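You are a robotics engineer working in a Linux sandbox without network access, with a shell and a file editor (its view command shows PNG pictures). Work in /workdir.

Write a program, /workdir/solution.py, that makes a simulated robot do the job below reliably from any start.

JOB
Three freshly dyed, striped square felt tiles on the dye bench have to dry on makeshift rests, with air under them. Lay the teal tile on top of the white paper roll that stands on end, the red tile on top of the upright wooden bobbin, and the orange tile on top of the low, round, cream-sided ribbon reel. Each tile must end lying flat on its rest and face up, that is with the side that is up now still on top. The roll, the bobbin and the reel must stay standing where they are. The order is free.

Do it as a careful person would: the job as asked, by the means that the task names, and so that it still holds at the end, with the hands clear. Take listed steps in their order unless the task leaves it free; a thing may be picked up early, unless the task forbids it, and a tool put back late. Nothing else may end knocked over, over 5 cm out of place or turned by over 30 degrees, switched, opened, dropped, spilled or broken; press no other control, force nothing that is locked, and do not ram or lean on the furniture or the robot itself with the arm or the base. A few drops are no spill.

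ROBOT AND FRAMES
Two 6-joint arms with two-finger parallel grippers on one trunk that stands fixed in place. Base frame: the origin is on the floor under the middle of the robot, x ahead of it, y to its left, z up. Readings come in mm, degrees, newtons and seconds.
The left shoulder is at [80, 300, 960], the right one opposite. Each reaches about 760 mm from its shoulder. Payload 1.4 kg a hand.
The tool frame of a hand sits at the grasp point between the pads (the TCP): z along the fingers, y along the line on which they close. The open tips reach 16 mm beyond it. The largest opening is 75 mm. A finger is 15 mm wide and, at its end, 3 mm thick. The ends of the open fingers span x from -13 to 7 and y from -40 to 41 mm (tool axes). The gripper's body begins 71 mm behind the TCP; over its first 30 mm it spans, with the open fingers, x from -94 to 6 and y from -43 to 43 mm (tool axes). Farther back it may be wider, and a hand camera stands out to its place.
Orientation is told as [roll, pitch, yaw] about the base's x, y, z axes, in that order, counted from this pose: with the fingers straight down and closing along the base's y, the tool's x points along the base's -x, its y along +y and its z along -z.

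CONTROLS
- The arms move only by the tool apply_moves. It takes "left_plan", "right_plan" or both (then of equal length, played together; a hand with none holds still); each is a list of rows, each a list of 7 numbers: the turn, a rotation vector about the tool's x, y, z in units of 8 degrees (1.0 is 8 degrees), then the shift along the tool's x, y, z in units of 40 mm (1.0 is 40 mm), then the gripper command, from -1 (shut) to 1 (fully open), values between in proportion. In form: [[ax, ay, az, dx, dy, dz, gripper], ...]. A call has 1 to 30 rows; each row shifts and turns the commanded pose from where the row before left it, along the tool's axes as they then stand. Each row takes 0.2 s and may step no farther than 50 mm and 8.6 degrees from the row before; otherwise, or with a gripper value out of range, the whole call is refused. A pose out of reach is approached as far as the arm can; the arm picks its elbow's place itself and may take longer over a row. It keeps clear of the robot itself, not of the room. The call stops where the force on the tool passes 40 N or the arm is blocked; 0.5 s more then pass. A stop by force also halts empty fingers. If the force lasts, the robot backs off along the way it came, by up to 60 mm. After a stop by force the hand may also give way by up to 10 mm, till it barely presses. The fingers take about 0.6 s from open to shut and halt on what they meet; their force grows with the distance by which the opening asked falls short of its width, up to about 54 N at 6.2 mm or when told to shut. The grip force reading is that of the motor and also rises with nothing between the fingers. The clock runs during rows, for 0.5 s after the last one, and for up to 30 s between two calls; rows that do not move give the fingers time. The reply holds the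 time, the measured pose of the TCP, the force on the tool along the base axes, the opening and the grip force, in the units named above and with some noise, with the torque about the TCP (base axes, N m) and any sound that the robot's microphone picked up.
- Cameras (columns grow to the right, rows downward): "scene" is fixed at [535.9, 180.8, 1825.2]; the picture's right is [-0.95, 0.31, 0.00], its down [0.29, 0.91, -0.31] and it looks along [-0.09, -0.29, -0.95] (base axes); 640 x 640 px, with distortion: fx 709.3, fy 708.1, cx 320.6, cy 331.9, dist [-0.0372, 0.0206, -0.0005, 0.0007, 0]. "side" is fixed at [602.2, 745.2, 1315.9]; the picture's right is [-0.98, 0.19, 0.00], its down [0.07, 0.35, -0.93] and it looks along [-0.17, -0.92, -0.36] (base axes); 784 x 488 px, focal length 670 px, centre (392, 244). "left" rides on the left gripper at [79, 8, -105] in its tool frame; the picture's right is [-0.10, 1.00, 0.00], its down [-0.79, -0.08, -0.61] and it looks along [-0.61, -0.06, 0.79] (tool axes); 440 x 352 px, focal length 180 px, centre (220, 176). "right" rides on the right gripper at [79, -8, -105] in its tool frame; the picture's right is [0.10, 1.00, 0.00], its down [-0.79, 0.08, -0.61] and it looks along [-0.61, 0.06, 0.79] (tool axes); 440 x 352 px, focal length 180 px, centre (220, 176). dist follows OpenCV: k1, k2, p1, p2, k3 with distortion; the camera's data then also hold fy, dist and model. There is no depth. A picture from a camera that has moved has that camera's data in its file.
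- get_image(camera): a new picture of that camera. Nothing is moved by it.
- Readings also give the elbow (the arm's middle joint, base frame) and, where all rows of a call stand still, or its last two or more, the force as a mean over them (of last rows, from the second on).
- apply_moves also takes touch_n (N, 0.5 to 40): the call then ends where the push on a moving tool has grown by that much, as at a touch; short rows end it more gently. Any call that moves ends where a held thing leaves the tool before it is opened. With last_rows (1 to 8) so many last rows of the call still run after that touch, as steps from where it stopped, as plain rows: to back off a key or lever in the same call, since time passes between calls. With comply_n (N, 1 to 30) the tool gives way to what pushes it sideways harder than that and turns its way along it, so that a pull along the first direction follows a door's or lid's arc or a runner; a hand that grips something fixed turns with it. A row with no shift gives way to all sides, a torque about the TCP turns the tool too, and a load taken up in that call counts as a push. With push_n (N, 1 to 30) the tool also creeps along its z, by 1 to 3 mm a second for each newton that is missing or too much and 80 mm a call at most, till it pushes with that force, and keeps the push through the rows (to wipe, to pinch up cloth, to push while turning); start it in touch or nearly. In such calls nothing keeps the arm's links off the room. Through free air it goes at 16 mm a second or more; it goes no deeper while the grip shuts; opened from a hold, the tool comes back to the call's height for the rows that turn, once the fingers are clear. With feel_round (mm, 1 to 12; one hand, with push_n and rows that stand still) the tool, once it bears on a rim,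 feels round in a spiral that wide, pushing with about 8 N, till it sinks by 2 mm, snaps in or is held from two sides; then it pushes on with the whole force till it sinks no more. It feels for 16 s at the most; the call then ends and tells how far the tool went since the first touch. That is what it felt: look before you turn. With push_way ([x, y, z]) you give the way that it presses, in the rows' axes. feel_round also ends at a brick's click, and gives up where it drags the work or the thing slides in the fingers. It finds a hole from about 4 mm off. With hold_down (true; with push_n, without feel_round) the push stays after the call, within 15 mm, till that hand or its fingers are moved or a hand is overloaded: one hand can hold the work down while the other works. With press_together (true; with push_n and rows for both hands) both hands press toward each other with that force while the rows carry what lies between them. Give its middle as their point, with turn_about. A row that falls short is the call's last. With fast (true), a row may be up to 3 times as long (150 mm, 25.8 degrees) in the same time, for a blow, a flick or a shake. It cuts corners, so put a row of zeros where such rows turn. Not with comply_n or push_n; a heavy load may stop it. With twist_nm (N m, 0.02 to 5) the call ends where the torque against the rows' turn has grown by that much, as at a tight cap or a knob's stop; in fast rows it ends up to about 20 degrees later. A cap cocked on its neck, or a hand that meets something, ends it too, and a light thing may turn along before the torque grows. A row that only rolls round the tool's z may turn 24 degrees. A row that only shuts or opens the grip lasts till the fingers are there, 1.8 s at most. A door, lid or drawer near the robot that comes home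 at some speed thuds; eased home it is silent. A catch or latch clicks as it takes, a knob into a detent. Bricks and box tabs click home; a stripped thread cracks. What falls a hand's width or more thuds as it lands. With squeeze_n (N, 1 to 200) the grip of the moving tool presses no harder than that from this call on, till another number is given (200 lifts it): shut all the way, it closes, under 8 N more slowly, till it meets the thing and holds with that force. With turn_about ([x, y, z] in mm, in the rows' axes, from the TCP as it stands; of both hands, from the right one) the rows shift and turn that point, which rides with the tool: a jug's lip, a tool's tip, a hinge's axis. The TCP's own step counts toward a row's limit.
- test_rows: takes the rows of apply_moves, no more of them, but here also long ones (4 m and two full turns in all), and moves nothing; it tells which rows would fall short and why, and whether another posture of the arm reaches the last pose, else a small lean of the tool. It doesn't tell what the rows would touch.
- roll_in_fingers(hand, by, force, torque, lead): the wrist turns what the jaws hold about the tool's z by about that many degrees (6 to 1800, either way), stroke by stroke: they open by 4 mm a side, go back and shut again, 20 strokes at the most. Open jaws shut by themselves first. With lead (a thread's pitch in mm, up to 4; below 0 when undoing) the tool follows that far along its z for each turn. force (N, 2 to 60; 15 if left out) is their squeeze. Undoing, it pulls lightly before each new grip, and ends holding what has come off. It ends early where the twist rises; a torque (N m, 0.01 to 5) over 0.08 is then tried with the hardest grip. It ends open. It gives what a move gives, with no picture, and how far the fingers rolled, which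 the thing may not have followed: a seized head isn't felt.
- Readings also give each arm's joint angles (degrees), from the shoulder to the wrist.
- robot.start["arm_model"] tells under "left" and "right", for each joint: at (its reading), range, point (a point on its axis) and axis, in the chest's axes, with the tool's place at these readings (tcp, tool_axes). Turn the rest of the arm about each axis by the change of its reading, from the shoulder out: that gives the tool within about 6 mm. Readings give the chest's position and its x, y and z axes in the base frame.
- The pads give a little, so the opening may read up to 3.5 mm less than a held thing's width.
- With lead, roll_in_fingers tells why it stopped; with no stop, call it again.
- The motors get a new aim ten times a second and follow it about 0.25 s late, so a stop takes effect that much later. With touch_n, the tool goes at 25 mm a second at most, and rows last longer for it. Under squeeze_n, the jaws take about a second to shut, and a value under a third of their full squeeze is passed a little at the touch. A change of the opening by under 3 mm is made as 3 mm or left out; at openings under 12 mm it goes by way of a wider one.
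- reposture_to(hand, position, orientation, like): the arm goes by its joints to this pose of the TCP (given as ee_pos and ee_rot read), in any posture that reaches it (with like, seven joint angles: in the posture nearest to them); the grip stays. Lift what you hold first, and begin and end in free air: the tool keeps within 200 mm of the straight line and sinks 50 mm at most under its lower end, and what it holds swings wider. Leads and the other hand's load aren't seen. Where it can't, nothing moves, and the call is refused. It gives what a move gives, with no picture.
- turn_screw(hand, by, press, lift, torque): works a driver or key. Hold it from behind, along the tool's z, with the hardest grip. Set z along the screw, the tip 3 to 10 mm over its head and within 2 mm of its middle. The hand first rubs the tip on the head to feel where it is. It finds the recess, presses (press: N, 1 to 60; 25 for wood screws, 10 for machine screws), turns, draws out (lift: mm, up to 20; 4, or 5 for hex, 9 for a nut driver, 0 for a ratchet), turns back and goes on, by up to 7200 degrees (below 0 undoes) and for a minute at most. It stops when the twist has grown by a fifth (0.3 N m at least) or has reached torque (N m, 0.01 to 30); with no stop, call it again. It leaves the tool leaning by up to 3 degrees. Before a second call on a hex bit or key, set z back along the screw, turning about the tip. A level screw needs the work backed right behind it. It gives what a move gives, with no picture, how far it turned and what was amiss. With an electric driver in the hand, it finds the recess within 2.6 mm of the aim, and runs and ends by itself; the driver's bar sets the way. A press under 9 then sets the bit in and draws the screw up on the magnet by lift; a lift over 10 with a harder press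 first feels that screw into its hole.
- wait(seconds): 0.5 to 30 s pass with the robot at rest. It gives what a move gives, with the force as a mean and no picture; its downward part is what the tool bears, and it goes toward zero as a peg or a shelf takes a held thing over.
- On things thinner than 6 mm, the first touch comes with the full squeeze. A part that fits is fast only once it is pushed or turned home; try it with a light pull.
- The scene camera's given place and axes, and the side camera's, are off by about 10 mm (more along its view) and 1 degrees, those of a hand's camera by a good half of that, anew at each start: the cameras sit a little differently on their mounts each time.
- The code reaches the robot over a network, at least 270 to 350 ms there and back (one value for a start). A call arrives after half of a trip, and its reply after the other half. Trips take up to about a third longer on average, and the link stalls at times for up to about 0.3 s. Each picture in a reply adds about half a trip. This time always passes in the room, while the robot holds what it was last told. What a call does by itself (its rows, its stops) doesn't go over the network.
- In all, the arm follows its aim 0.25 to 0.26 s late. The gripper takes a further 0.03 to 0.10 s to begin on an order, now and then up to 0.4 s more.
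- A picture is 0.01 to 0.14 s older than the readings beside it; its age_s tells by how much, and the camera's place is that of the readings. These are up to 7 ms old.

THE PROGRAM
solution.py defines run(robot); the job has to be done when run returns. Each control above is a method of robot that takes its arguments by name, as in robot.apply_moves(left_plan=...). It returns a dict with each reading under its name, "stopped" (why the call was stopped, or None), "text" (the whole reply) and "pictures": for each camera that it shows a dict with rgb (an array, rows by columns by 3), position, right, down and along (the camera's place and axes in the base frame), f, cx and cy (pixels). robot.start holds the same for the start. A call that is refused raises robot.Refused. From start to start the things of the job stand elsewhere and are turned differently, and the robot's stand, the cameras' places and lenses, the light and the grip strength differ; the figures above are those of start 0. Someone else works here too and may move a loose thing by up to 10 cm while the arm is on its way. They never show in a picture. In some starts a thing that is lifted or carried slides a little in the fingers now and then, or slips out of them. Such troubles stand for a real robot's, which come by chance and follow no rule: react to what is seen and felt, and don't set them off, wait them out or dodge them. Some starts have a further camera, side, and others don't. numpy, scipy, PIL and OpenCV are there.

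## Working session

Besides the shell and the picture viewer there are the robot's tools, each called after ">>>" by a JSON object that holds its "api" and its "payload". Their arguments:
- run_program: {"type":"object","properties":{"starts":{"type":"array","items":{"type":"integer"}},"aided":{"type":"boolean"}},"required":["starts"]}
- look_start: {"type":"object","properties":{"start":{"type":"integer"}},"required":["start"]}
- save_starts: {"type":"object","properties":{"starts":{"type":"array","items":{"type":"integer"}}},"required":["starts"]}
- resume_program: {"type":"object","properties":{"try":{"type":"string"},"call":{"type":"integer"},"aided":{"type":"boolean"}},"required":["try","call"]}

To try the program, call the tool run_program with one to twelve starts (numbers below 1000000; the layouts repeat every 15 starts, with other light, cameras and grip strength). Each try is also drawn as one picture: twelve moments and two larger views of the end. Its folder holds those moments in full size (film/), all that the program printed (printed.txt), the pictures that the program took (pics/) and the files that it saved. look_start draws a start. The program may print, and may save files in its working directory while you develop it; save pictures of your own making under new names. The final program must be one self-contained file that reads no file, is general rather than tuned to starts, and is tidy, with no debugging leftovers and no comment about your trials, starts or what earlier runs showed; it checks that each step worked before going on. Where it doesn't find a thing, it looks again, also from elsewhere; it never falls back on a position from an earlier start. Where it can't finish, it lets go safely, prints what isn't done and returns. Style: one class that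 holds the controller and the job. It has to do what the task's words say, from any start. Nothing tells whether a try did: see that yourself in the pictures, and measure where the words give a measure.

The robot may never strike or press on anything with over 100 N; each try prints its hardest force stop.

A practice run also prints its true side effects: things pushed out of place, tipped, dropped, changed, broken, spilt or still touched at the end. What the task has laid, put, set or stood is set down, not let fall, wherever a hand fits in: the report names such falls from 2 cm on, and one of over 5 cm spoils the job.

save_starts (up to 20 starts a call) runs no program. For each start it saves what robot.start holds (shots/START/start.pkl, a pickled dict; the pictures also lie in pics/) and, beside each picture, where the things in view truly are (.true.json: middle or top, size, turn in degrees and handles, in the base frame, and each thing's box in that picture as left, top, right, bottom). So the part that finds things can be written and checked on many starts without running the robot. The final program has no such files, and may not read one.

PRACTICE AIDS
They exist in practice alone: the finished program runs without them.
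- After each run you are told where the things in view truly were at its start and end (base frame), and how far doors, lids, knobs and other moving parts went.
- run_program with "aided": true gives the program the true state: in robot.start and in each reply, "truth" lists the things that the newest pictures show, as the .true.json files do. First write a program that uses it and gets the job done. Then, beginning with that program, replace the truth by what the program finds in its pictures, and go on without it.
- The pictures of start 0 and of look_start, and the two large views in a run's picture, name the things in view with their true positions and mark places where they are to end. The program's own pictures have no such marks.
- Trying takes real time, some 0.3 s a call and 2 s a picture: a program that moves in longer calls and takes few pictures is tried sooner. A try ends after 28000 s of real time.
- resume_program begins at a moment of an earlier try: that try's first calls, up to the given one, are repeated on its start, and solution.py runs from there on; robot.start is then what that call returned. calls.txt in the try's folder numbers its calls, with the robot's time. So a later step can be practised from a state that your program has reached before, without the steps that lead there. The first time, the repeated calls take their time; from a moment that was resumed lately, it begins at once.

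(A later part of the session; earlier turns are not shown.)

```bash
cd /workdir && cat src/p1_head.py src/p2_see.py
```

```text
"""Lays three felt tiles on their drying rests.

A tile is wider than the gripper opens. So it is drawn with the fingertips until it overhangs the
bench, pinched by its faces, carried over, and tipped down flat on its rest. One Kalman filter,
fed with outlines from the scene and hand cameras, tracks the things together with the errors of
the cameras and arms. Lengths are in mm, angles in degrees, and poses are 4 x 4 matrices.
"""
import itertools
from collections import Counter, defaultdict
from typing import NamedTuple

import cv2
import numpy as np
from numpy.linalg import inv, norm
from scipy import ndimage
from scipy.spatial.transform import Rotation

X, Y, Z = range(3)
SIDE = {"left": 1.0, "right": -1.0}

# The lowest rest comes first, since a tile may reach over its lower neighbour.
REST_OF = {"orange": "reel", "teal": "roll", "red": "bobbin"}
RADIUS = {"reel": 42.0, "roll": 24.0, "bobbin": 23.5}
HEIGHT = {"reel": 26.0, "roll": 50.0, "bobbin": 70.0}
FLANGE = {"reel": 2.0, "roll": 50.0, "bobbin": 0.5}  # how far down the top's colour goes
THINGS = [*REST_OF, *RADIUS]
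HALF, THICK = 55.0, 6.0  # a tile's half width and its thickness
BENCH = 880.0
LYING = BENCH + THICK / 2
ANYHOW = [20, 20, 15, 10, 10, 10]  # the spread in the estimate of a tile that has fallen

LIMITS = np.array([[-148, 173], [-88, 118], [26, 175], [-88, 88], [2, 178], [-118, 118]], float)
FRICTION = np.array([0.2, 0.55, 0.48, 0.38, 0.3, 0.28])  # first guess of how far joints trail
STIFFNESS = np.array([1400, 1400, 1400, 175, 175, 175])  # N mm a degree
PARKED = np.array([-20.0, -25.0, 122.0, 78.0, 90.0, 0.0])
DOWN = np.diag([-1.0, 1.0, -1.0, 1.0])
# The outline of a fully open finger as the hand's camera sees it, in the tool frame.
FINGER = np.array([[6.5, 48.5, -20], [6.5, 43, -2], [6.5, 40, 15], [6.5, 37.5, 15],
                   [-9, 37.5, 15], [-13, 37.5, 2], [-24, 37.5, -12]])
WIDE, LOOSE, SHUT = 75.0, 16.0, 0.0  # openings of the fingers
PRESS, PULL = 5.0, 2.6  # newtons with which the fingertips press on a tile and draw it along
HOPELESS = 90.0  # a plan that costs more runs into something
TRIES = 6  # for each tile
BACK_OFF = 55.0
HOVER = 40.0
GRIPS = tuple(itertools.product(SIDE, (1, -1)))  # a hand, and which of its fingers is up
PINCH_RANGES = {"ahead": (25, 70), "beside": (-50, 50), "pinch_heading": (-85, 85), "pinch_tilt": (2, 45),
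                "gape": (26, 56), "run_up": (35, 60)}
LAY_RANGES = {"lay_heading": (-90, 90), "lay_tilt": (2, 30), "off_x": (-11, 11), "off_y": (-11, 11),
              "release": (18, 46), "veer": (-50, 50)}

SEARCH_STEP = 2.5
SEARCH = np.mgrid[-275:275:SEARCH_STEP, -500:500:SEARCH_STEP, 0:1][..., 0].transpose(1, 2, 0)
SEARCH_X = 545.0  # the search is centred this far ahead of the robot
MAP_ORIGIN, MAP_STEP, MAP_SHAPE = np.array([200, -700, BENCH]), np.array([5, 5, 10]), (140, 280, 46)


class Handover(NamedTuple):
    """The poses for tipping a tile up into slanted fingers, or down out of them."""
    tipped: np.ndarray  # the tool, with the tile tipped and in line with the fingers
    around: np.ndarray  # the tool, with the resting tile between the open fingers
    clear: np.ndarray  # the tool, drawn off the tile
    tile: np.ndarray  # the resting tile


class Setback(Exception):
    """A step has not worked."""


# ---------------------------------------------------------------------------------- geometry
# These functions take single values or arrays of them.

def shift(x, y, z):
    pose = np.tile(np.eye(4), np.broadcast(x, y, z).shape + (1, 1))
    pose[..., X, 3], pose[..., Y, 3], pose[..., Z, 3] = x, y, z
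    return pose


def spin(axis, angle):
    pose = np.tile(np.eye(4), np.shape(angle) + (1, 1))
    i, j = (axis + 1) % 3, (axis + 2) % 3
    pose[..., i, i] = pose[..., j, j] = cos(angle)
    pose[..., j, i], pose[..., i, j] = sin(angle), -sin(angle)
    return pose


def cos(angle):
    return np.cos(np.radians(angle))


def sin(angle):
    return np.sin(np.radians(angle))


def placed(values):
    """The pose for x, y, z, roll, pitch and yaw."""
    x, y, z, roll, pitch, yaw = np.moveaxis(np.asarray(values, float), -1, 0)
    return shift(x, y, z) @ spin(Z, yaw) @ spin(Y, pitch) @ spin(X, roll)


def values_of(pose):
    return np.r_[pose[:3, 3], Rotation.from_matrix(pose[:3, :3]).as_euler("xyz", degrees=True)]


def turn_of(pose):
    return np.degrees(Rotation.from_matrix(pose[..., :3, :3]).as_rotvec())


def apply(pose, points):
    return points @ np.swapaxes(pose[..., :3, :3], -1, -2) + pose[..., None, :3, 3]


def apart(one, other):
    return norm(one[..., :3, 3] - other[..., :3, 3], axis=-1)


def corner_gap(*beyond):
    """Signed distance to a block, from how far a point lies beyond each of its faces."""
    outside, inside = 0.0, -np.inf
    for part in beyond:
        outside, inside = outside + np.maximum(part, 0) ** 2, np.maximum(inside, part)
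    return np.sqrt(outside) + np.minimum(inside, 0)


def tile_gap(pose, points):
    x, y, z = np.moveaxis(abs(apply(inv(pose).astype(points.dtype), points)), -1, 0)
    return corner_gap(x - HALF, y - HALF, z - THICK / 2)


def corners(name, depths=FLANGE):
    """Corners of a thing's convex shape, about a tile's middle or the middle of a rest's top."""
    if name in REST_OF:
        return np.array(list(itertools.product((-HALF, HALF), (-HALF, HALF), (-THICK / 3, THICK / 3))))
    return np.array([[RADIUS[name] * cos(angle), RADIUS[name] * sin(angle), z]
                     for z in (0, -depths[name]) for angle in np.arange(0, 360, 7.5)])


def tile_points():
    """Points along a tile's lower rim and across its underside."""
    rim = [(along, end) for along in np.linspace(-HALF, HALF, 8) for end in (-HALF, HALF)]
    flat = {*rim, *(point[::-1] for point in rim), *itertools.product((-20, 20), repeat=2)}
    return np.array([[x, y, -THICK / 2] for x, y in sorted(flat)])


# --------------------------------------------------------------------------------------- arm

def links(hand, joints):
    """Poses of the elbow, the forearm's end, the wrist and the tool."""
    side, q = SIDE[hand], np.moveaxis(joints, -1, 0)
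    shoulder = shift(60, 300 * side, 960) @ spin(Z, -side * q[0]) @ shift(20, 0, 0) @ spin(Y, q[1])
    elbow = shoulder @ shift(0, 0, 264) @ spin(Y, q[2])
    forearm = elbow @ shift(-60, 0, 245) @ spin(Y, q[3])
    wrist = forearm @ shift(0, 0, 73.9) @ spin(X, side * (90 - q[4]))
    return elbow, forearm, wrist, wrist @ spin(Z, -side * q[5]) @ shift(44, 0, 166.4)


def solve_arm(hand, tool):
    """Joint angles for a tool pose. Out of reach, the elbow comes out beyond its limit."""
    side, upper, lower = SIDE[hand], 264.0, np.hypot(245, 60)
    wrist = shift(-60, -300 * side, -960) @ tool @ shift(-44, 0, -166.4)
    azimuth = np.arctan2(wrist[..., Y, 3], wrist[..., X, 3])
    wrist = spin(Z, -np.degrees(azimuth)) @ wrist
    pitch = np.arctan2(wrist[..., X, Z], wrist[..., Z, Z]) % (2 * np.pi)
    rest = spin(Y, -np.degrees(pitch)) @ wrist
    out, up = wrist[..., X, 3] - 20 - 73.9 * np.sin(pitch), wrist[..., Z, 3] - 73.9 * np.cos(pitch)
    stretch = (out ** 2 + up ** 2 - upper ** 2 - lower ** 2) / (2 * upper * lower)
    bend = np.arccos(np.clip(stretch, -1, 1)) - np.maximum(stretch - 1, 0)
    lift = np.arctan2(out, up) - np.arctan2(lower * np.sin(bend), upper + lower * np.cos(bend))
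    elbow = bend + np.arctan2(60, 245)
    yaw = np.pi / 2 + side * np.arctan2(rest[..., Y, Z], rest[..., Z, Z])
    roll = side * np.arctan2(rest[..., X, Y], rest[..., X, X])
    return np.degrees(np.stack([-side * azimuth, lift, elbow, pitch - lift - elbow, yaw, roll], -1))


def reachable(joints):
    """The nearest joint angles that can be ordered. The elbow has some reserve beyond its planned limit."""
    return np.clip(joints, LIMITS[:, 0] + [1, 1, -8, 1, 1, 1], LIMITS[:, 1] - 1)


def sweep(hand, stops):
    """Postures on the way through these stops, and how far the tool has gone at each."""
    path = np.concatenate([stops[:1]] + [np.linspace(a, b, 14)[1:] for a, b in zip(stops, stops[1:])])
    marks = apply(links(hand, path)[-1], np.array([[0, 0, 60], [200, 0, -100], [0, 200, -100]]))
    return path, np.cumsum(norm(np.diff(marks, axis=0, prepend=marks[:1]), axis=-1).max(-1), axis=0)


def hand_points(opening):
    """Points on the fingers, the gripper's body and its camera, in the tool frame."""
    sections = [(16, 3, (7, -12)), (2, 7, (7, -16)), (-12, 12, (7, -25)), (-33, 18, (7, -22, -50)),
                (-50, 25, (7, -27, -61, -95))]  # z, thickness, x
    fingers = np.array([[x, side * y, z] for z, thickness, xs in sections for x in xs
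                        for y in (0.1, thickness) for side in (-1, 1)])
    body = [[x, y, z] for x in (6, -27, -61, -94) for y in (-44, 44) for z in (-70, -92)]
    body += [[x, y, -75] for x in (6, -96) for y in (-15, 15)] + [[-96, 0, -112]]
    body += [[-44 + 31 * cos(a), 31 * sin(a), -125] for a in range(0, 360, 60)]
    body += [[x, y, z] for x, z in ((35, -126), (82, -108), (100, -128)) for y in (-19, 19)]
    spread = np.multiply.outer(np.asarray(opening) / 2, np.sign(fingers) * [0, 1, 0])
    return np.concatenate([fingers + spread, np.broadcast_to(body, spread.shape[:-2] + (len(body), 3))], -2)


def grip_axes(up):
    """From the tool frame to one with x along the fingers and z through the upper finger."""
    return np.array([[0, up, 0, 0], [0, 0, up, 0], [1, 0, 0, 0], [0, 0, 0, 1]], float)


def tip_of(tool):
    return (tool @ shift(-3, 0, 16))[..., :3, 3]


def pointing(hand, x, y, z, lean, roll):
    """The tool pose with the fingertips at a point, leaning outward from the arm's foot."""
    azimuth = np.degrees(np.arctan2(y - 300 * SIDE[hand], x - 60))
    return shift(x, y, z) @ spin(Z, azimuth) @ spin(Y, -lean) @ spin(Z, roll) @ DOWN @ shift(3, 0, -16)


def tipping(tile, plan, tilt, pivot, back_off, veer):
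    """The poses for tipping a tile about a line that lies `pivot` beyond its middle."""
    facing = tile @ spin(Z, -plan["turn"])
    grasp = shift(-plan["ahead"], -plan["beside"], 0)
    hinge, slant, to_tool = shift(pivot, 0, -THICK / 2), spin(Y, tilt), grip_axes(plan["up"]).T
    back = shift(-back_off * cos(veer), -back_off * sin(veer), 0)
    return Handover(tipped=facing @ hinge @ slant @ inv(hinge) @ grasp @ to_tool,
                    around=facing @ grasp @ slant @ to_tool, clear=facing @ back @ grasp @ slant @ to_tool, tile=tile)


# ---------------------------------------------------------------------------------- planning

def crowding(gap):
    """The cost of a small clearance."""
    return 10 * (np.exp(-np.maximum(gap, 0) / 5) - np.minimum(gap, 0))


def strain(joints):
    """The cost of joints near their limits."""
    room = np.minimum(joints - LIMITS[:, 0], LIMITS[:, 1] - joints)
    return crowding(3 * (room - 2)).sum(-1)


def minimise(cost, ranges, rng, rounds=30, size=120):
    """Differential evolution. `ranges` maps names to (low, high); gives the cost and the values."""
    low, high = np.array(list(ranges.values()), float).T
    crowd = rng.uniform(low, high, (5 * size, len(low)))
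    costs = cost(dict(zip(ranges, crowd.T)))
    for _ in range(rounds):
        best = np.argsort(costs)[:size // 3]
        a, b, c = crowd[rng.choice(best, (3, size))]
        young = a + rng.uniform(0.3, 1, (size, 1)) * (b - c) * (rng.random(a.shape) < 0.6)
        young = np.clip(young, low, high)
        crowd, costs = np.r_[crowd[best], young], np.r_[costs[best], cost(dict(zip(ranges, young.T)))]
    return costs.min(), dict(zip(ranges, crowd[costs.argmin()]))


# ---------------------------------------------------------------------------------- pictures

def project(shot, points):
    """Pixels of points given in the camera's frame; those behind it land outside the picture."""
    depth = np.maximum(points[..., Z], 1e-3)
    x, y = np.clip(points[..., X] / depth, -30, 30), np.clip(points[..., Y] / depth, -30, 30)
    if shot.get("dist") is not None:
        k1, k2, p1, p2, k3 = shot["dist"]
        r = np.minimum(x * x + y * y, 1)
        gain = 1 + r * (k1 + r * (k2 + r * k3))
        x, y = (x * gain + 2 * p1 * x * y + p2 * (r + 2 * x * x),
                y * gain + 2 * p2 * x * y + p1 * (r + 2 * y * y))
    return np.stack([shot["f"] * x + shot["cx"], shot.get("fy", shot["f"]) * y + shot["cy"]], -1)


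def sample(image, pixels):
    return cv2.remap(image, pixels.astype(np.float32), None, cv2.INTER_LINEAR)


def given_pose(picture):
    pose = shift(*picture["position"])
    axes = np.column_stack([picture[axis] for axis in ("right", "down", "along")])
    pose[:3, :3] = Rotation.from_matrix(axes).as_matrix()
    return pose


def colour_masks(picture):
    """Where each thing's colour shows. The bench's wood serves as the white balance."""
    image = cv2.GaussianBlur(picture["rgb"].astype(np.float32), (0, 0), 0.7) + 1
    patch = np.mgrid[390:800:6, -350:350:6, BENCH:BENCH + 1][..., 0].transpose(1, 2, 0)
    r, g, b = sample(image, project(picture, apply(inv(given_pose(picture)), patch))).reshape(-1, 3).T
    wooden = (g > 0.52 * r) & (g < 0.78 * r) & (b > 0.2 * r) & (b < 0.52 * r) & (r > 50)
    r, g, b = (r[wooden], g[wooden], b[wooden]) if wooden.sum() > 30 else (150, 96, 54)
    green = np.log(image[..., 1] / image[..., 0] / np.median(g / r))
    blue = np.log(image[..., 2] / image[..., 0] / np.median(b / r))
    light = image.max(2) / np.median(r)
    shade = np.clip(1 / light - 1, 0, 4)  # shadows take on the colour of the wood around them
    lit_green, lit_blue = green + 0.08 * shade, blue + 0.25 * shade
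    pale = (lit_green > 0.18) & (green < 0.6) & (lit_blue > 0.35) & (blue < 1.2)
    wood = (lit_green > -0.16) & (lit_green < 0.18) & (abs(blue - 3 * green + 0.05) < 0.33) & (light > 0.2)
    masks = {"teal": (green > 0.7) & (abs(blue - green - 0.6) < 0.35),
             "red": (green < -0.6) & (blue > green),
             "orange": (lit_green < -0.17) & (lit_blue < -0.35) & (blue < green - 0.15),
             "roll": pale & (light > 0.6), "reel": pale & (light > 0.6), "bobbin": wood & (lit_green > 0),
             "wood": wood, "pale": pale, "seen": light > 0, "shine": np.log(image[..., 1]) + lit_green}
    return {name: mask.astype(np.float32) for name, mask in masks.items()}


def boundary(shot, name, inner, outer):
    """How well pairs of pixels straddle a thing's outline, from 0 to 1."""
    step = 1 - sample(shot[name], outer)
    if name not in REST_OF:
        brighter = sample(shot["shine"], inner) - sample(shot["shine"], outer)
        brighter = np.clip(brighter / 0.2, 0, 1)
        step = brighter if name == "bobbin" else np.maximum(step, 0.7 * brighter)
    return sample(shot[name], inner) * step * sample(shot["seen"], outer)


def trace(shot, name, pixels, normals, reach):
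    """Seeks an outline along the normals of its expected pixels; gives where, and which were found."""
    def along(steps):
        return pixels[:, None] + steps[:, None] * normals[:, None]

    steps = np.arange(-reach, reach + 1.0)
    score = np.mean([boundary(shot, name, along(steps - d), along(steps + d)) for d in (1, 2, 3)], 0)
< truncated lines 318-479 >
... 1.5] if name in REST_OF else [0.7, 0.7, 0, 0, 0, 0])
        if cameras[0] == "scene":  # it stands still, so what has shifted in its picture has moved
            self.seek_things([name for name in THINGS if not self.shows(shots[0], name)], shots[:1])
        before = self.state.copy(), self.cov.copy()
        self.fit(shots)
        if cameras[-1] in SIDE:
            found = self.seek_things([name for name in THINGS if not self.shows(shots[0], name)], shots)
            if found:
                self.state, self.cov = before
                for name, estimate in found.items():
                    self.assume(name, *estimate)
                self.fit(shots)
        for shot in shots:
            shot["view"] = inv(self.landmark()) @ self.camera(shot)
        return shots

    def shows(self, shot, name):
        """Whether most of a thing's outline is in the picture where it is expected."""
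        outline = self.outline(shot, name) if name in self.known else None
        return outline is not None and trace(shot, name, *outline[1:], 3)[1].mean() > 0.7

    def seek_things(self, names, shots):
        """Searches the bench, and restarts the estimates of those things that are new or elsewhere."""
        found = {}
        for name in names:
            estimate = self.seek_tile(name, shots) if name in REST_OF else self.seek_rest(name, shots)
            if estimate:
                found[name] = estimate
                self.assume(name, *estimate)
        return found

    def plane(self, shot, frame):
        """The pixels of the search grid, laid out in this frame."""
        return project(shot, apply(inv(self.camera(shot)) @ frame, SEARCH).astype(np.float32))

    def seek_tile(self, name, shots):
        """Gives a new estimate if the tile fits clearly better elsewhere; forgets it if it is gone."""
        if name not in self.known:
            self.state[self.slot[name]] = SEARCH_X, 0, LYING, 0, 0, 0
        frame = self.pose(name) @ shift(0, 0, THICK / 2)
        view = sum(np.clip((inv(frame) @ self.camera(shot))[Z, 3] / 150 - 0.15, 0, 1)  # flat views count less
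                   * sample(shot[name] - shot["wood"], self.plane(shot, frame)) for shot in shots).astype(np.float32)
        yaws = np.arange(-42, 43, 6)
        score = np.array([cv2.filter2D(view, -1, square(yaw), borderType=cv2.BORDER_CONSTANT) for yaw in yaws])
        here = score[len(yaws) // 2][norm(SEARCH, axis=-1) < 4].max() if name in self.known else 0
        if score.max() > max(0.3, here + 0.08):
            turn, *cell = np.unravel_index(score.argmax(), score.shape)
            moved = placed(self.value(name)) @ shift(*SEARCH[tuple(cell)]) @ spin(Z, yaws[turn])
            fallen = not self.is_held(name) and moved[Z, 3] > LYING + 1
            return values_of(moved), ANYHOW if fallen else np.maximum(self.spread(name), [20, 20, 0, 0, 0, 10])
        if here < -0.3 and not self.is_held(name):
            self.known.discard(name)
        return None

    def seek_rest(self, name, shots):
        """Gives a new estimate if the rest's top shows clearly elsewhere and its old place is seen empty."""
        frame = shift(SEARCH_X, 0, BENCH + HEIGHT[name])
        cells, score, here, empty, least = apply(frame, SEARCH), 0, 0, False, 0.68
        away = norm(cells - self.value(name)[:3], axis=-1)
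        for shot in shots:
            sight = self.camera(shot)[:3, 3] - cells
            steep = sight[..., Z] > 0.35 * norm(sight, axis=-1)
            fit, likeness, bare = disc_scores(shot, name, self.plane(shot, frame))
            empty = empty | steep & (bare > 0.9) & (ndimage.maximum_filter(fit, 9) < 0.35)
            beyond = cells - sight * HEIGHT[name] / np.maximum(sight[..., Z:], 1)
            own_foot = (away > 12) & (norm(beyond[..., :2] - self.value(name)[:2], axis=-1) < 12)
            fit *= steep & ~own_foot
            here = fit[away < (20 if shots[-1]["camera"] in SIDE else 7)].max(initial=here)
            score = np.maximum(score, fit * likeness)
        score *= ~empty
        if name in self.known:
            score *= away < (130 if empty[away < 3].all() else 2 * RADIUS[name])
            least = max(0.72, here + 0.3)
        if score.max() < least:
            return None
        return [*cells[np.unravel_index(score.argmax(), score.shape)], 0, 0, 0], [20, 20, 0, 0, 0, 0]

    def outline(self, shot, name):
        """Points of a thing that should be on its outline, their pixels and their outward normals."""
        view = inv(self.camera(shot)) @ self.pose(name)
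        if name == "edge":
            if self.camera(shot)[X, 3] < self.edge():  # from here the bench's front blurs it
                return None
            points = np.outer(np.arange(-350, 350, 10), [0, 1, 0])
            pixels = project(shot, apply(view, points))
            tangents = project(shot, apply(view, points + [0, 1, 0])) - pixels
            outward = project(shot, apply(view, points - [1, 0, 0])) - pixels
        else:
            shape = corners(name)
            eye = inv(view)[:3, 3]
            if apply(view, shape)[:, Z].min() < 15 or (FLANGE.get(name, THICK) < 3 and eye[Z] < 0.17 * norm(eye)):
                return None
            image = project(shot, apply(view, shape))
            hull = cv2.convexHull(image.astype(np.float32), returnPoints=False)[:, 0]
            sides = np.c_[hull, np.roll(hull, -1)]
            lengths = np.r_[0, np.cumsum(norm(image[sides[:, 1]] - image[sides[:, 0]], axis=1))]
            at = np.interp(np.arange(0.5, lengths[-1], 2.0), lengths, np.arange(len(lengths)))
            first, second = sides[at.astype(int)].T
            points = shape[first] + (at % 1)[:, None] * (shape[second] - shape[first])
            pixels = project(shot, apply(view, points))
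            tangents, outward = image[second] - image[first], pixels - image.mean(0)
        normals = tangents[:, ::-1] * [1, -1] / (norm(tangents, axis=1, keepdims=True) + 1e-9)
        normals *= np.sign((normals * outward).sum(1, keepdims=True))
        inside = ((pixels > 4) & (pixels < np.array(shot["rgb"].shape[1::-1]) - 5)).all(1)
        return (points[inside], pixels[inside], normals[inside]) if inside.sum() > 5 else None

    def heights(self, shot):
        """For each pixel, how high the highest of the things that show there is."""
        image, view = np.zeros_like(shot["seen"]), inv(self.camera(shot))
        for height, name in sorted((self.pose(name)[Z, 3], name) for name in self.known.intersection(THINGS)):
            body = apply(view @ self.pose(name), corners(name, HEIGHT))
            if body[:, Z].min() > 15:
                cv2.fillConvexPoly(image, cv2.convexHull(project(shot, body).round().astype(np.int32)), height)
        return image

    def misalignment(self, shot):
        """The shift that best lays the expected tiles on those that a hand's picture shows."""
        score = -25 * norm(np.mgrid[-40:41, -40:41], axis=0)
        for name in set(self.standing()).intersection(REST_OF):
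            outline = self.outline(shot, name)
            if outline:
                expected = np.zeros_like(shot[name])
                cv2.fillConvexPoly(expected, cv2.convexHull(outline[1].round().astype(np.int32)), 1)
                score += cv2.matchTemplate(np.pad(shot[name] - shot["wood"], 40), expected, cv2.TM_CCORR)
        return np.array(np.unravel_index(score.argmax(), score.shape))[::-1] - 40

    def matches(self, shot, reach, slip):
        """For each thing in the picture: points of its outline, the pixels where they show, their normals."""
        heights = self.heights(shot)
        for name in sorted(self.known):
            outline = self.outline(shot, name)
            if outline is None:
                continue
            points, expected, normals = outline
            pixels, found = trace(shot, "wood" if name == "edge" else name, expected + slip, normals, reach)
            beside = (pixels + 4 * normals)[None]
            found &= sample(heights, beside - slip)[0] < self.pose(name)[Z, 3] + 1  # hidden by another thing
            if name != "edge" and not (self.is_held(name) and shot["camera"] in SIDE):
                found &= sample(shot["pale"], beside)[0] < 0.5  # hidden by an arm
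            if found.sum() > max(5, 0.15 * len(found)):
                self.sighted[name] = max(self.sighted[name], found.mean())
                yield shot, name, points[found], pixels[found], normals[found]

    def fit(self, shots):
        """An iterated Kalman update on outlines, which are sought ever nearer to the estimate."""
        def misses(states):
            views = {id(shot): inv(self.camera(shot, states)) for shot in shots}
            return [((project(shot, apply(views[id(shot)] @ self.pose(name, states), points)) - pixels)
                     * normals).sum(-1) for shot, name, points, pixels, normals in matches]

        prior = self.state.copy(), self.cov.copy()
        slips = [self.misalignment(shot) if shot["camera"] in SIDE else np.zeros(2) for shot in shots]
        for reach in (10, 8, 5, 3, 2):
            self.sighted = dict.fromkeys(THINGS + ["edge"], 0.0)
            matches = [match for shot, slip in zip(shots, slips) for match in self.matches(shot, reach, slip)]
            for tolerance in (3 * reach, reach / 2, reach / 4) if np.any(slips) else (reach / 3, reach / 4):
                self.correct(prior, misses, tolerance)
            slips = np.zeros_like(slips)

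    def correct(self, prior, misses, tolerance):
        """One Gauss-Newton step of the Kalman update. `misses` gives groups of errors in pixels."""
        state, cov = prior
        size, nudge = len(state), 1e-3
        information, pull = np.zeros((size, size)), np.zeros(size)
        for group in misses(self.state + np.r_[np.zeros((1, size)), nudge * np.eye(size)]):
            miss, slope = group[0], (group[1:] - group[0]) / nudge
            weight = min(1, 40 / len(miss)) / (1 + (miss / tolerance) ** 2)
            # Blur may swell or shrink a whole outline by half a pixel; that tells nothing.
            weighted = (slope - (slope @ weight / (weight.sum() + 4))[:, None]) * weight
            information += weighted @ slope.T
            pull += weighted @ ((self.state - state) @ slope - miss)
        cov = np.linalg.solve(np.eye(size) + cov @ information, cov)
        self.state, self.cov = state + cov @ pull, (cov + cov.T) / 2

    def find_slant(self, tile, shots):
        """Finds how high and how slanted a tile lies, from pictures taken in several places."""
        def cost(values):
            poses = placed(np.column_stack(list(values.values())))
            afloat = abs(apply(poses, rim)[..., Z].min(1) - LYING)
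            total = 0.003 * afloat * (poses[:, Z, Z] < cos(8))  # a slanted tile mostly leans on the bench
            for shot in shots:
                view = inv(self.camera(shot)) @ poses
                inner, outer = project(shot, apply(view, 0.9 * face)), project(shot, apply(view, 1.15 * rim))
                total += sample(shot["wood"] - shot[tile], inner).mean(1) + sample(shot[tile], outer).mean(1)
            return total

        face = tile_points() * [1, 1, 0]
        rim = face[abs(face).max(1) == HALF]
        x, y, _, _, _, yaw = self.value(tile)
        ranges = {"x": (x - 50, x + 50), "y": (y - 50, y + 50), "z": (LYING, LYING + 80),
                  "roll": (-50, 50), "pitch": (-50, 50), "yaw": (yaw - 45, yaw + 45)}
        self.assume(tile, list(minimise(cost, ranges, self.rng, rounds=50)[1].values()), [5] * 6)
        self.fit(shots)

    def find_edge(self, shot):
        """Takes the bench's front edge to be where the wood begins."""
        wood = sample(shot["wood"], self.plane(shot, shift(SEARCH_X, 0, BENCH))).sum(1)
        rise = np.convolve(wood, [1, 1, 1, -1, -1, -1], "valid")
        x = SEARCH_X + SEARCH[rise[:100].argmax() + 3, 0, X]
        self.assume("edge", [x, 0, BENCH, 0, 0, 0], [10, 0, 0, 0, 0, 0])
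        self.fit([shot])

    def find_fingers(self, hand, shots):
        """Corrects the hand camera's place on its mount by where it shows the open fingers."""
        def outlines(state):
            view = inv(self.mount[hand] @ placed(self.value((hand, "mount"), state)))
            return [project(shots[0], apply(view, FINGER * [1, side, 1])) for side in (-1, 1)]

        prior = self.state, self.cov
        for _ in range(2):
            seen = [outline.mean(0) + finger_shift(shots, outline) for outline in outlines(self.state)]
            self.correct(prior, lambda states: [a.mean(1) - b for a, b in zip(outlines(states), seen)], 100)

    def map_clutter(self, shots):
        """Whatever no picture shows to be bare bench, or in front of it, counts as solid."""
        cells = MAP_ORIGIN + MAP_STEP * np.moveaxis(np.indices(MAP_SHAPE), 0, -1)

        def seen_clear(points):
            clear = np.zeros(points.shape[:2], bool)
            for shot in shots:
                bare = ndimage.binary_closing(shot["wood"] + sum(shot[name] for name in REST_OF))
                bare = ndimage.binary_erosion(bare, iterations=2 if shot["camera"] in SIDE else 1)
                view = self.landmark() @ shot["view"]
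                x, _, z = view[:3, 3]
                behind = x + (points[..., X] - x) * (z - BENCH) / np.maximum(z - points[..., Z], 1) - self.edge()
                pixels = project(shot, apply(inv(view), points))
                clear |= (behind > 0) & (behind < 600) & (sample(bare.astype(np.float32), pixels) > 0.5)
            return clear

        ground = cells[:, :, 0]
        feet = ~(seen_clear(ground) & seen_clear(cells[:, :, 2])) & (ground[..., X] > self.edge() + 35)
        for name in self.known.intersection(RADIUS):
            feet &= norm(ground[..., :2] - self.value(name)[:2], axis=-1) > RADIUS[name] + 10
        feet = ndimage.binary_opening(ndimage.binary_fill_holes(feet), np.ones((4, 4)))
        broad = feet & ndimage.maximum_filter(ndimage.minimum_filter(feet, 27), 33)
        unseen = np.zeros(MAP_SHAPE, bool)
        for part in np.array_split(np.argwhere(ndimage.maximum_filter(feet, 9)).T, 4, axis=1):
            unseen[tuple(part)] = ~seen_clear(cells[tuple(part)])
        solid = feet[..., None] & np.logical_and.accumulate(unseen | (np.arange(MAP_SHAPE[Z]) < 2), 2)
        solid |= unseen & ndimage.maximum_filter(solid & ~broad[..., None], (9, 9, 1))  # cups widen upward
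        # Furniture may have doors of glass, and handles that stand out toward the robot.
        furniture = broad[..., None] & ndimage.grey_closing(solid & broad[..., None], (1, 61, 1))
        furniture[..., 10:] = ndimage.maximum_filter1d(furniture[..., 10:], 7, axis=X, origin=-3)
        solid |= furniture
        self.clutter = (ndimage.distance_transform_edt(~solid, MAP_STEP)
                        - ndimage.distance_transform_edt(solid, MAP_STEP)).astype(np.float32)
```

```bash
cd /workdir && cat src/p3_move.py
```

```text
    # ------------------------------------------------------------------------------ clearance

    def bench_gap(self, points):
        return corner_gap(float(self.edge()) - points[..., X], points[..., Z] - (BENCH - 3))

    def gaps(self, points, radii=0.0, without=()):
        """The clearance between a cloud of balls and each obstacle."""
        points = points.astype(np.float32)
        x, y, z = np.ascontiguousarray(np.moveaxis(points, -1, 0))
        cells = np.moveaxis((points - MAP_ORIGIN) / MAP_STEP, -1, 0)
        gaps = {"bench": self.bench_gap(points),
                "clutter": ndimage.map_coordinates(self.clutter, cells, order=1, mode="nearest"),
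                "trunk": np.minimum(corner_gap(x - 180, z - 900),
                                    corner_gap(np.sqrt((x - 60) ** 2 + (abs(y) - 300) ** 2) - 55, z - 1010))}
        for name in set(self.standing()).difference(without):
            if name in REST_OF:
                gaps[name] = tile_gap(self.pose(name), points)
            else:
                at = self.value(name).astype(np.float32)
                gaps[name] = corner_gap(np.sqrt((x - at[X]) ** 2 + (y - at[Y]) ** 2) - RADIUS[name], z - at[Z])
        return {name: (gap - radii).min(-1) for name, gap in gaps.items() if name not in without}

    def arm_gaps(self, hand, joints, opening, without=()):
        elbow, forearm, wrist, tool = links(hand, joints + self.joint_error(hand))
        gripper = apply(tool @ placed(self.value((hand, "tool"))), hand_points(opening))
        motors = [apply(wrist, np.array([[0, 0, 0], [-55, 0, 0]])), apply(forearm, np.array([[0, 0, 0]])),
                  apply(elbow, np.array([[0, 0, 0], [-55, 0, 70], [-60, 0, 130], [-60, 0, 190]]))]
        points = np.concatenate([gripper, *motors], -2)
        radii = np.where(np.arange(points.shape[-2]) < gripper.shape[-2], 0, 40).astype(np.float32)
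        return self.gaps(points, radii, without)

    def pose_cost(self, hand, tool, opening, without=(), margin=0.0):
        joints = self.joints_for(hand, tool)
        gaps = self.arm_gaps(hand, joints, opening, without)
        return strain(joints) + sum(crowding(gap - margin) for gap in gaps.values())

    def tile_cost(self, poses, without):
        points = np.concatenate([apply(pose, tile_points()) for pose in poses], -2)
        return sum(crowding(gap) for gap in self.gaps(points, without=without).values())

    # --------------------------------------------------------------------------------- moving

    def read(self, reply):
        for hand in SIDE:
            self.joints[hand] = solve_arm(hand, placed([*reply[f"{hand}_ee_pos"], *reply[f"{hand}_ee_rot"]]) @ DOWN)
            self.width[hand] = reply[f"{hand}_grip_width"]

    def anchor(self, hand):
        """Makes the commanded pose known exactly, by ordering the arm to where it is."""
        values = values_of(links(hand, self.joints[hand])[-1] @ DOWN).tolist()
        self.order[hand] = self.joints[hand]
        try:
            self.read(self.robot.reposture_to(hand=hand, position=values[:3], orientation=values[3:]))
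        except self.robot.Refused:
            pass  # the readings are near enough to the command to go on with

    def send(self, hand, orders, opening=None):
        """Plays commanded joint angles, one row each, while the fingers go evenly to an opening."""
        orders = np.vstack([self.order[hand], orders])
        poses = links(hand, orders)[-1]
        steps = inv(poses[:-1]) @ poses[1:]
        parts = np.maximum(norm(steps[:, :3, 3], axis=1) / 44, norm(turn_of(steps), axis=1) / 7.5).astype(int) + 1
        orders = np.vstack([orders[0]] + [np.linspace(a, b, n + 1)[1:] for a, b, n in zip(orders, orders[1:], parts)])
        poses = links(hand, orders)[-1]
        steps = inv(poses[:-1]) @ poses[1:]
        openings = np.linspace(self.opening[hand], self.opening[hand] if opening is None else opening, len(orders))
        rows = np.c_[turn_of(steps) / 8, steps[:, :3, 3] / 40, 2 * openings[1:] / WIDE - 1]
        for first in range(0, len(rows), 30):
            last = min(first + 30, len(rows))
            try:
                reply = self.robot.apply_moves(**{f"{hand}_plan": rows[first:last].tolist()})
            except self.robot.Refused as refusal:
                raise Setback(f"a move was refused: {refusal}") from refusal
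            self.read(reply)
            self.order[hand], self.opening[hand] = orders[last], openings[last]
            if reply["stopped"] or "out of reach" in reply["text"]:
                self.order[hand] = self.joints[hand]
                raise Setback(f"the {hand} arm stopped: {reply['stopped'] or 'out of reach'}")

    def follow(self, hand, path, opening=None, push=None):
        """Moves along joint angles. The soft joints are led by what their friction and a `push` take."""
        way, lag = np.diff(path, axis=0), self.lag[hand]
        orders = path[1:] + lag.mean(0) + (lag[1] - lag[0]) / 2 * np.tanh(way / 0.02)
        if push is not None:
            tips = tip_of(links(hand, path[1:, None] + 0.1 * np.eye(7, 6))[-1])
            orders += np.degrees((tips[:, :6] - tips[:, 6:]) / 0.1) @ push / STIFFNESS
        self.send(hand, orders, opening)
        if push is None:
            for joint in np.flatnonzero((abs(way[-1]) > 0.05) & (abs(path[-1] - path[0]) > 0.5)):
                trail = np.clip(self.order[hand][joint] - self.joints[hand][joint], -1.5, 1.5)
                side = int(way[-1, joint] > 0)
                lag[side, joint] += 0.4 * (trail - lag[side, joint])

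    def line(self, hand, goal, step, opening=None, start=None, push=None):
        """Moves the tool straight to a pose, by `step` mm a row."""
        start = self.tool(hand) if start is None else start
        turn = turn_of(inv(start) @ goal)
        shares = np.linspace(0, 1, int(max(apart(start, goal) / step, norm(turn) / 4)) + 2)[:, None]
        poses = shift(*(start[:3, 3] + shares * (goal - start)[:3, 3]).T)
        poses[:, :3, :3] = start[:3, :3] @ Rotation.from_rotvec(np.radians(shares * turn)).as_matrix()
        self.follow(hand, reachable(self.joints_for(hand, poses)), opening, push)

    def settle(self, hand, goal, step=10.0):
        """Moves straight to a pose and corrects what is left; tells whether the tool got there."""
        for _ in range(3):
            before = apart(self.tool(hand), goal)
            self.line(hand, goal, step)
            miss = apart(self.tool(hand), goal)
            if miss < 2.5 or (miss > 9 and abs(miss - before) < 2):
                break
        return miss < 9

    def swing(self, hand, stops, opening=None):
        """Moves by the joints through these postures, easing in and out."""
        path, along = sweep(hand, np.array([self.joints[hand], *stops]))
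        rows = int(along[-1] / (16 if self.held else 28)) + 2
        at = along[-1] * (1 - cos(np.linspace(0, 165, rows + 1))) / (1 - cos(165))
        self.follow(hand, np.stack([np.interp(at, along, joint) for joint in path.T], 1), opening)

    def travel(self, hand, goal, opening=None):
        """Goes to a tool pose, with the other arm out of the way."""
        self.park("left" if hand == "right" else "right")
        stops = self.route(hand, goal, max(self.opening[hand], opening or 0))
        self.swing(hand, stops, opening)
        if apart(self.tool(hand), self.tool(hand, stops[-1])) > 15:
            raise Setback(f"something holds the {hand} arm back")

    def route(self, hand, goal, opening):
        """The stops of a short way to a tool pose that keeps well clear, and a held tile over the bench."""
        def stops(way):
            first = self.joints_for(hand, shift(way["x1"], way["y1"], way["z1"]) @ self.tool(hand))
            last = self.joints_for(hand, shift(way["x2"], way["y2"], way["z2"]) @ goal)
            tucked = (first + last) / 2 + np.multiply.outer(way["tuck"], [0, -1, 0.5, 0, 0, 0])
            between = np.clip([first, tucked, last], LIMITS[:, 0] + 2, LIMITS[:, 1] - 2)
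            return np.array(np.broadcast_arrays(self.joints[hand], *between, reachable(self.joints_for(hand, goal))))

        def gaps_on(path):
            gaps = list(self.arm_gaps(hand, path, opening).values())
            if self.held and self.held["hand"] == hand:
                tiles = self.tool(hand, path) @ inv(self.tool(hand)) @ self.pose(self.held["tile"])
                gaps += [*self.gaps(apply(tiles, tile_points())).values(), tiles[..., X, 3] - self.edge()]
            return np.array(gaps)

        def cost(way):
            path, along = sweep(hand, stops(way))
            crowded = crowding(gaps_on(path) - 12).sum(0)
            return ((1 + crowded[:-1] + crowded[1:]) * np.diff(along, axis=0)).sum(0)

        detour = {"x": (-170, 50), "y": (-90, 90), "z": (0, 130)}
        ranges = {"tuck": (0, 35), **{axis + end: span for axis, span in detour.items() for end in "12"}}
        best = stops(minimise(cost, ranges, self.rng, rounds=14, size=24)[1])
        gaps = gaps_on(sweep(hand, best)[0])
        if (gaps.min(1) < gaps[:, [0, -1]].min(1, initial=0) - 6).any():
            raise Setback(f"there is no clear way for the {hand} arm")
        return best[1:]

    def park(self, hand):
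        if abs(self.joints[hand] - PARKED).max() > 5:
            self.swing(hand, self.route(hand, self.tool(hand, PARKED), self.opening[hand]))

    def grip(self, hand, opening):
        self.opening[hand] = opening
        self.send(hand, [self.order[hand]] * 2)
```

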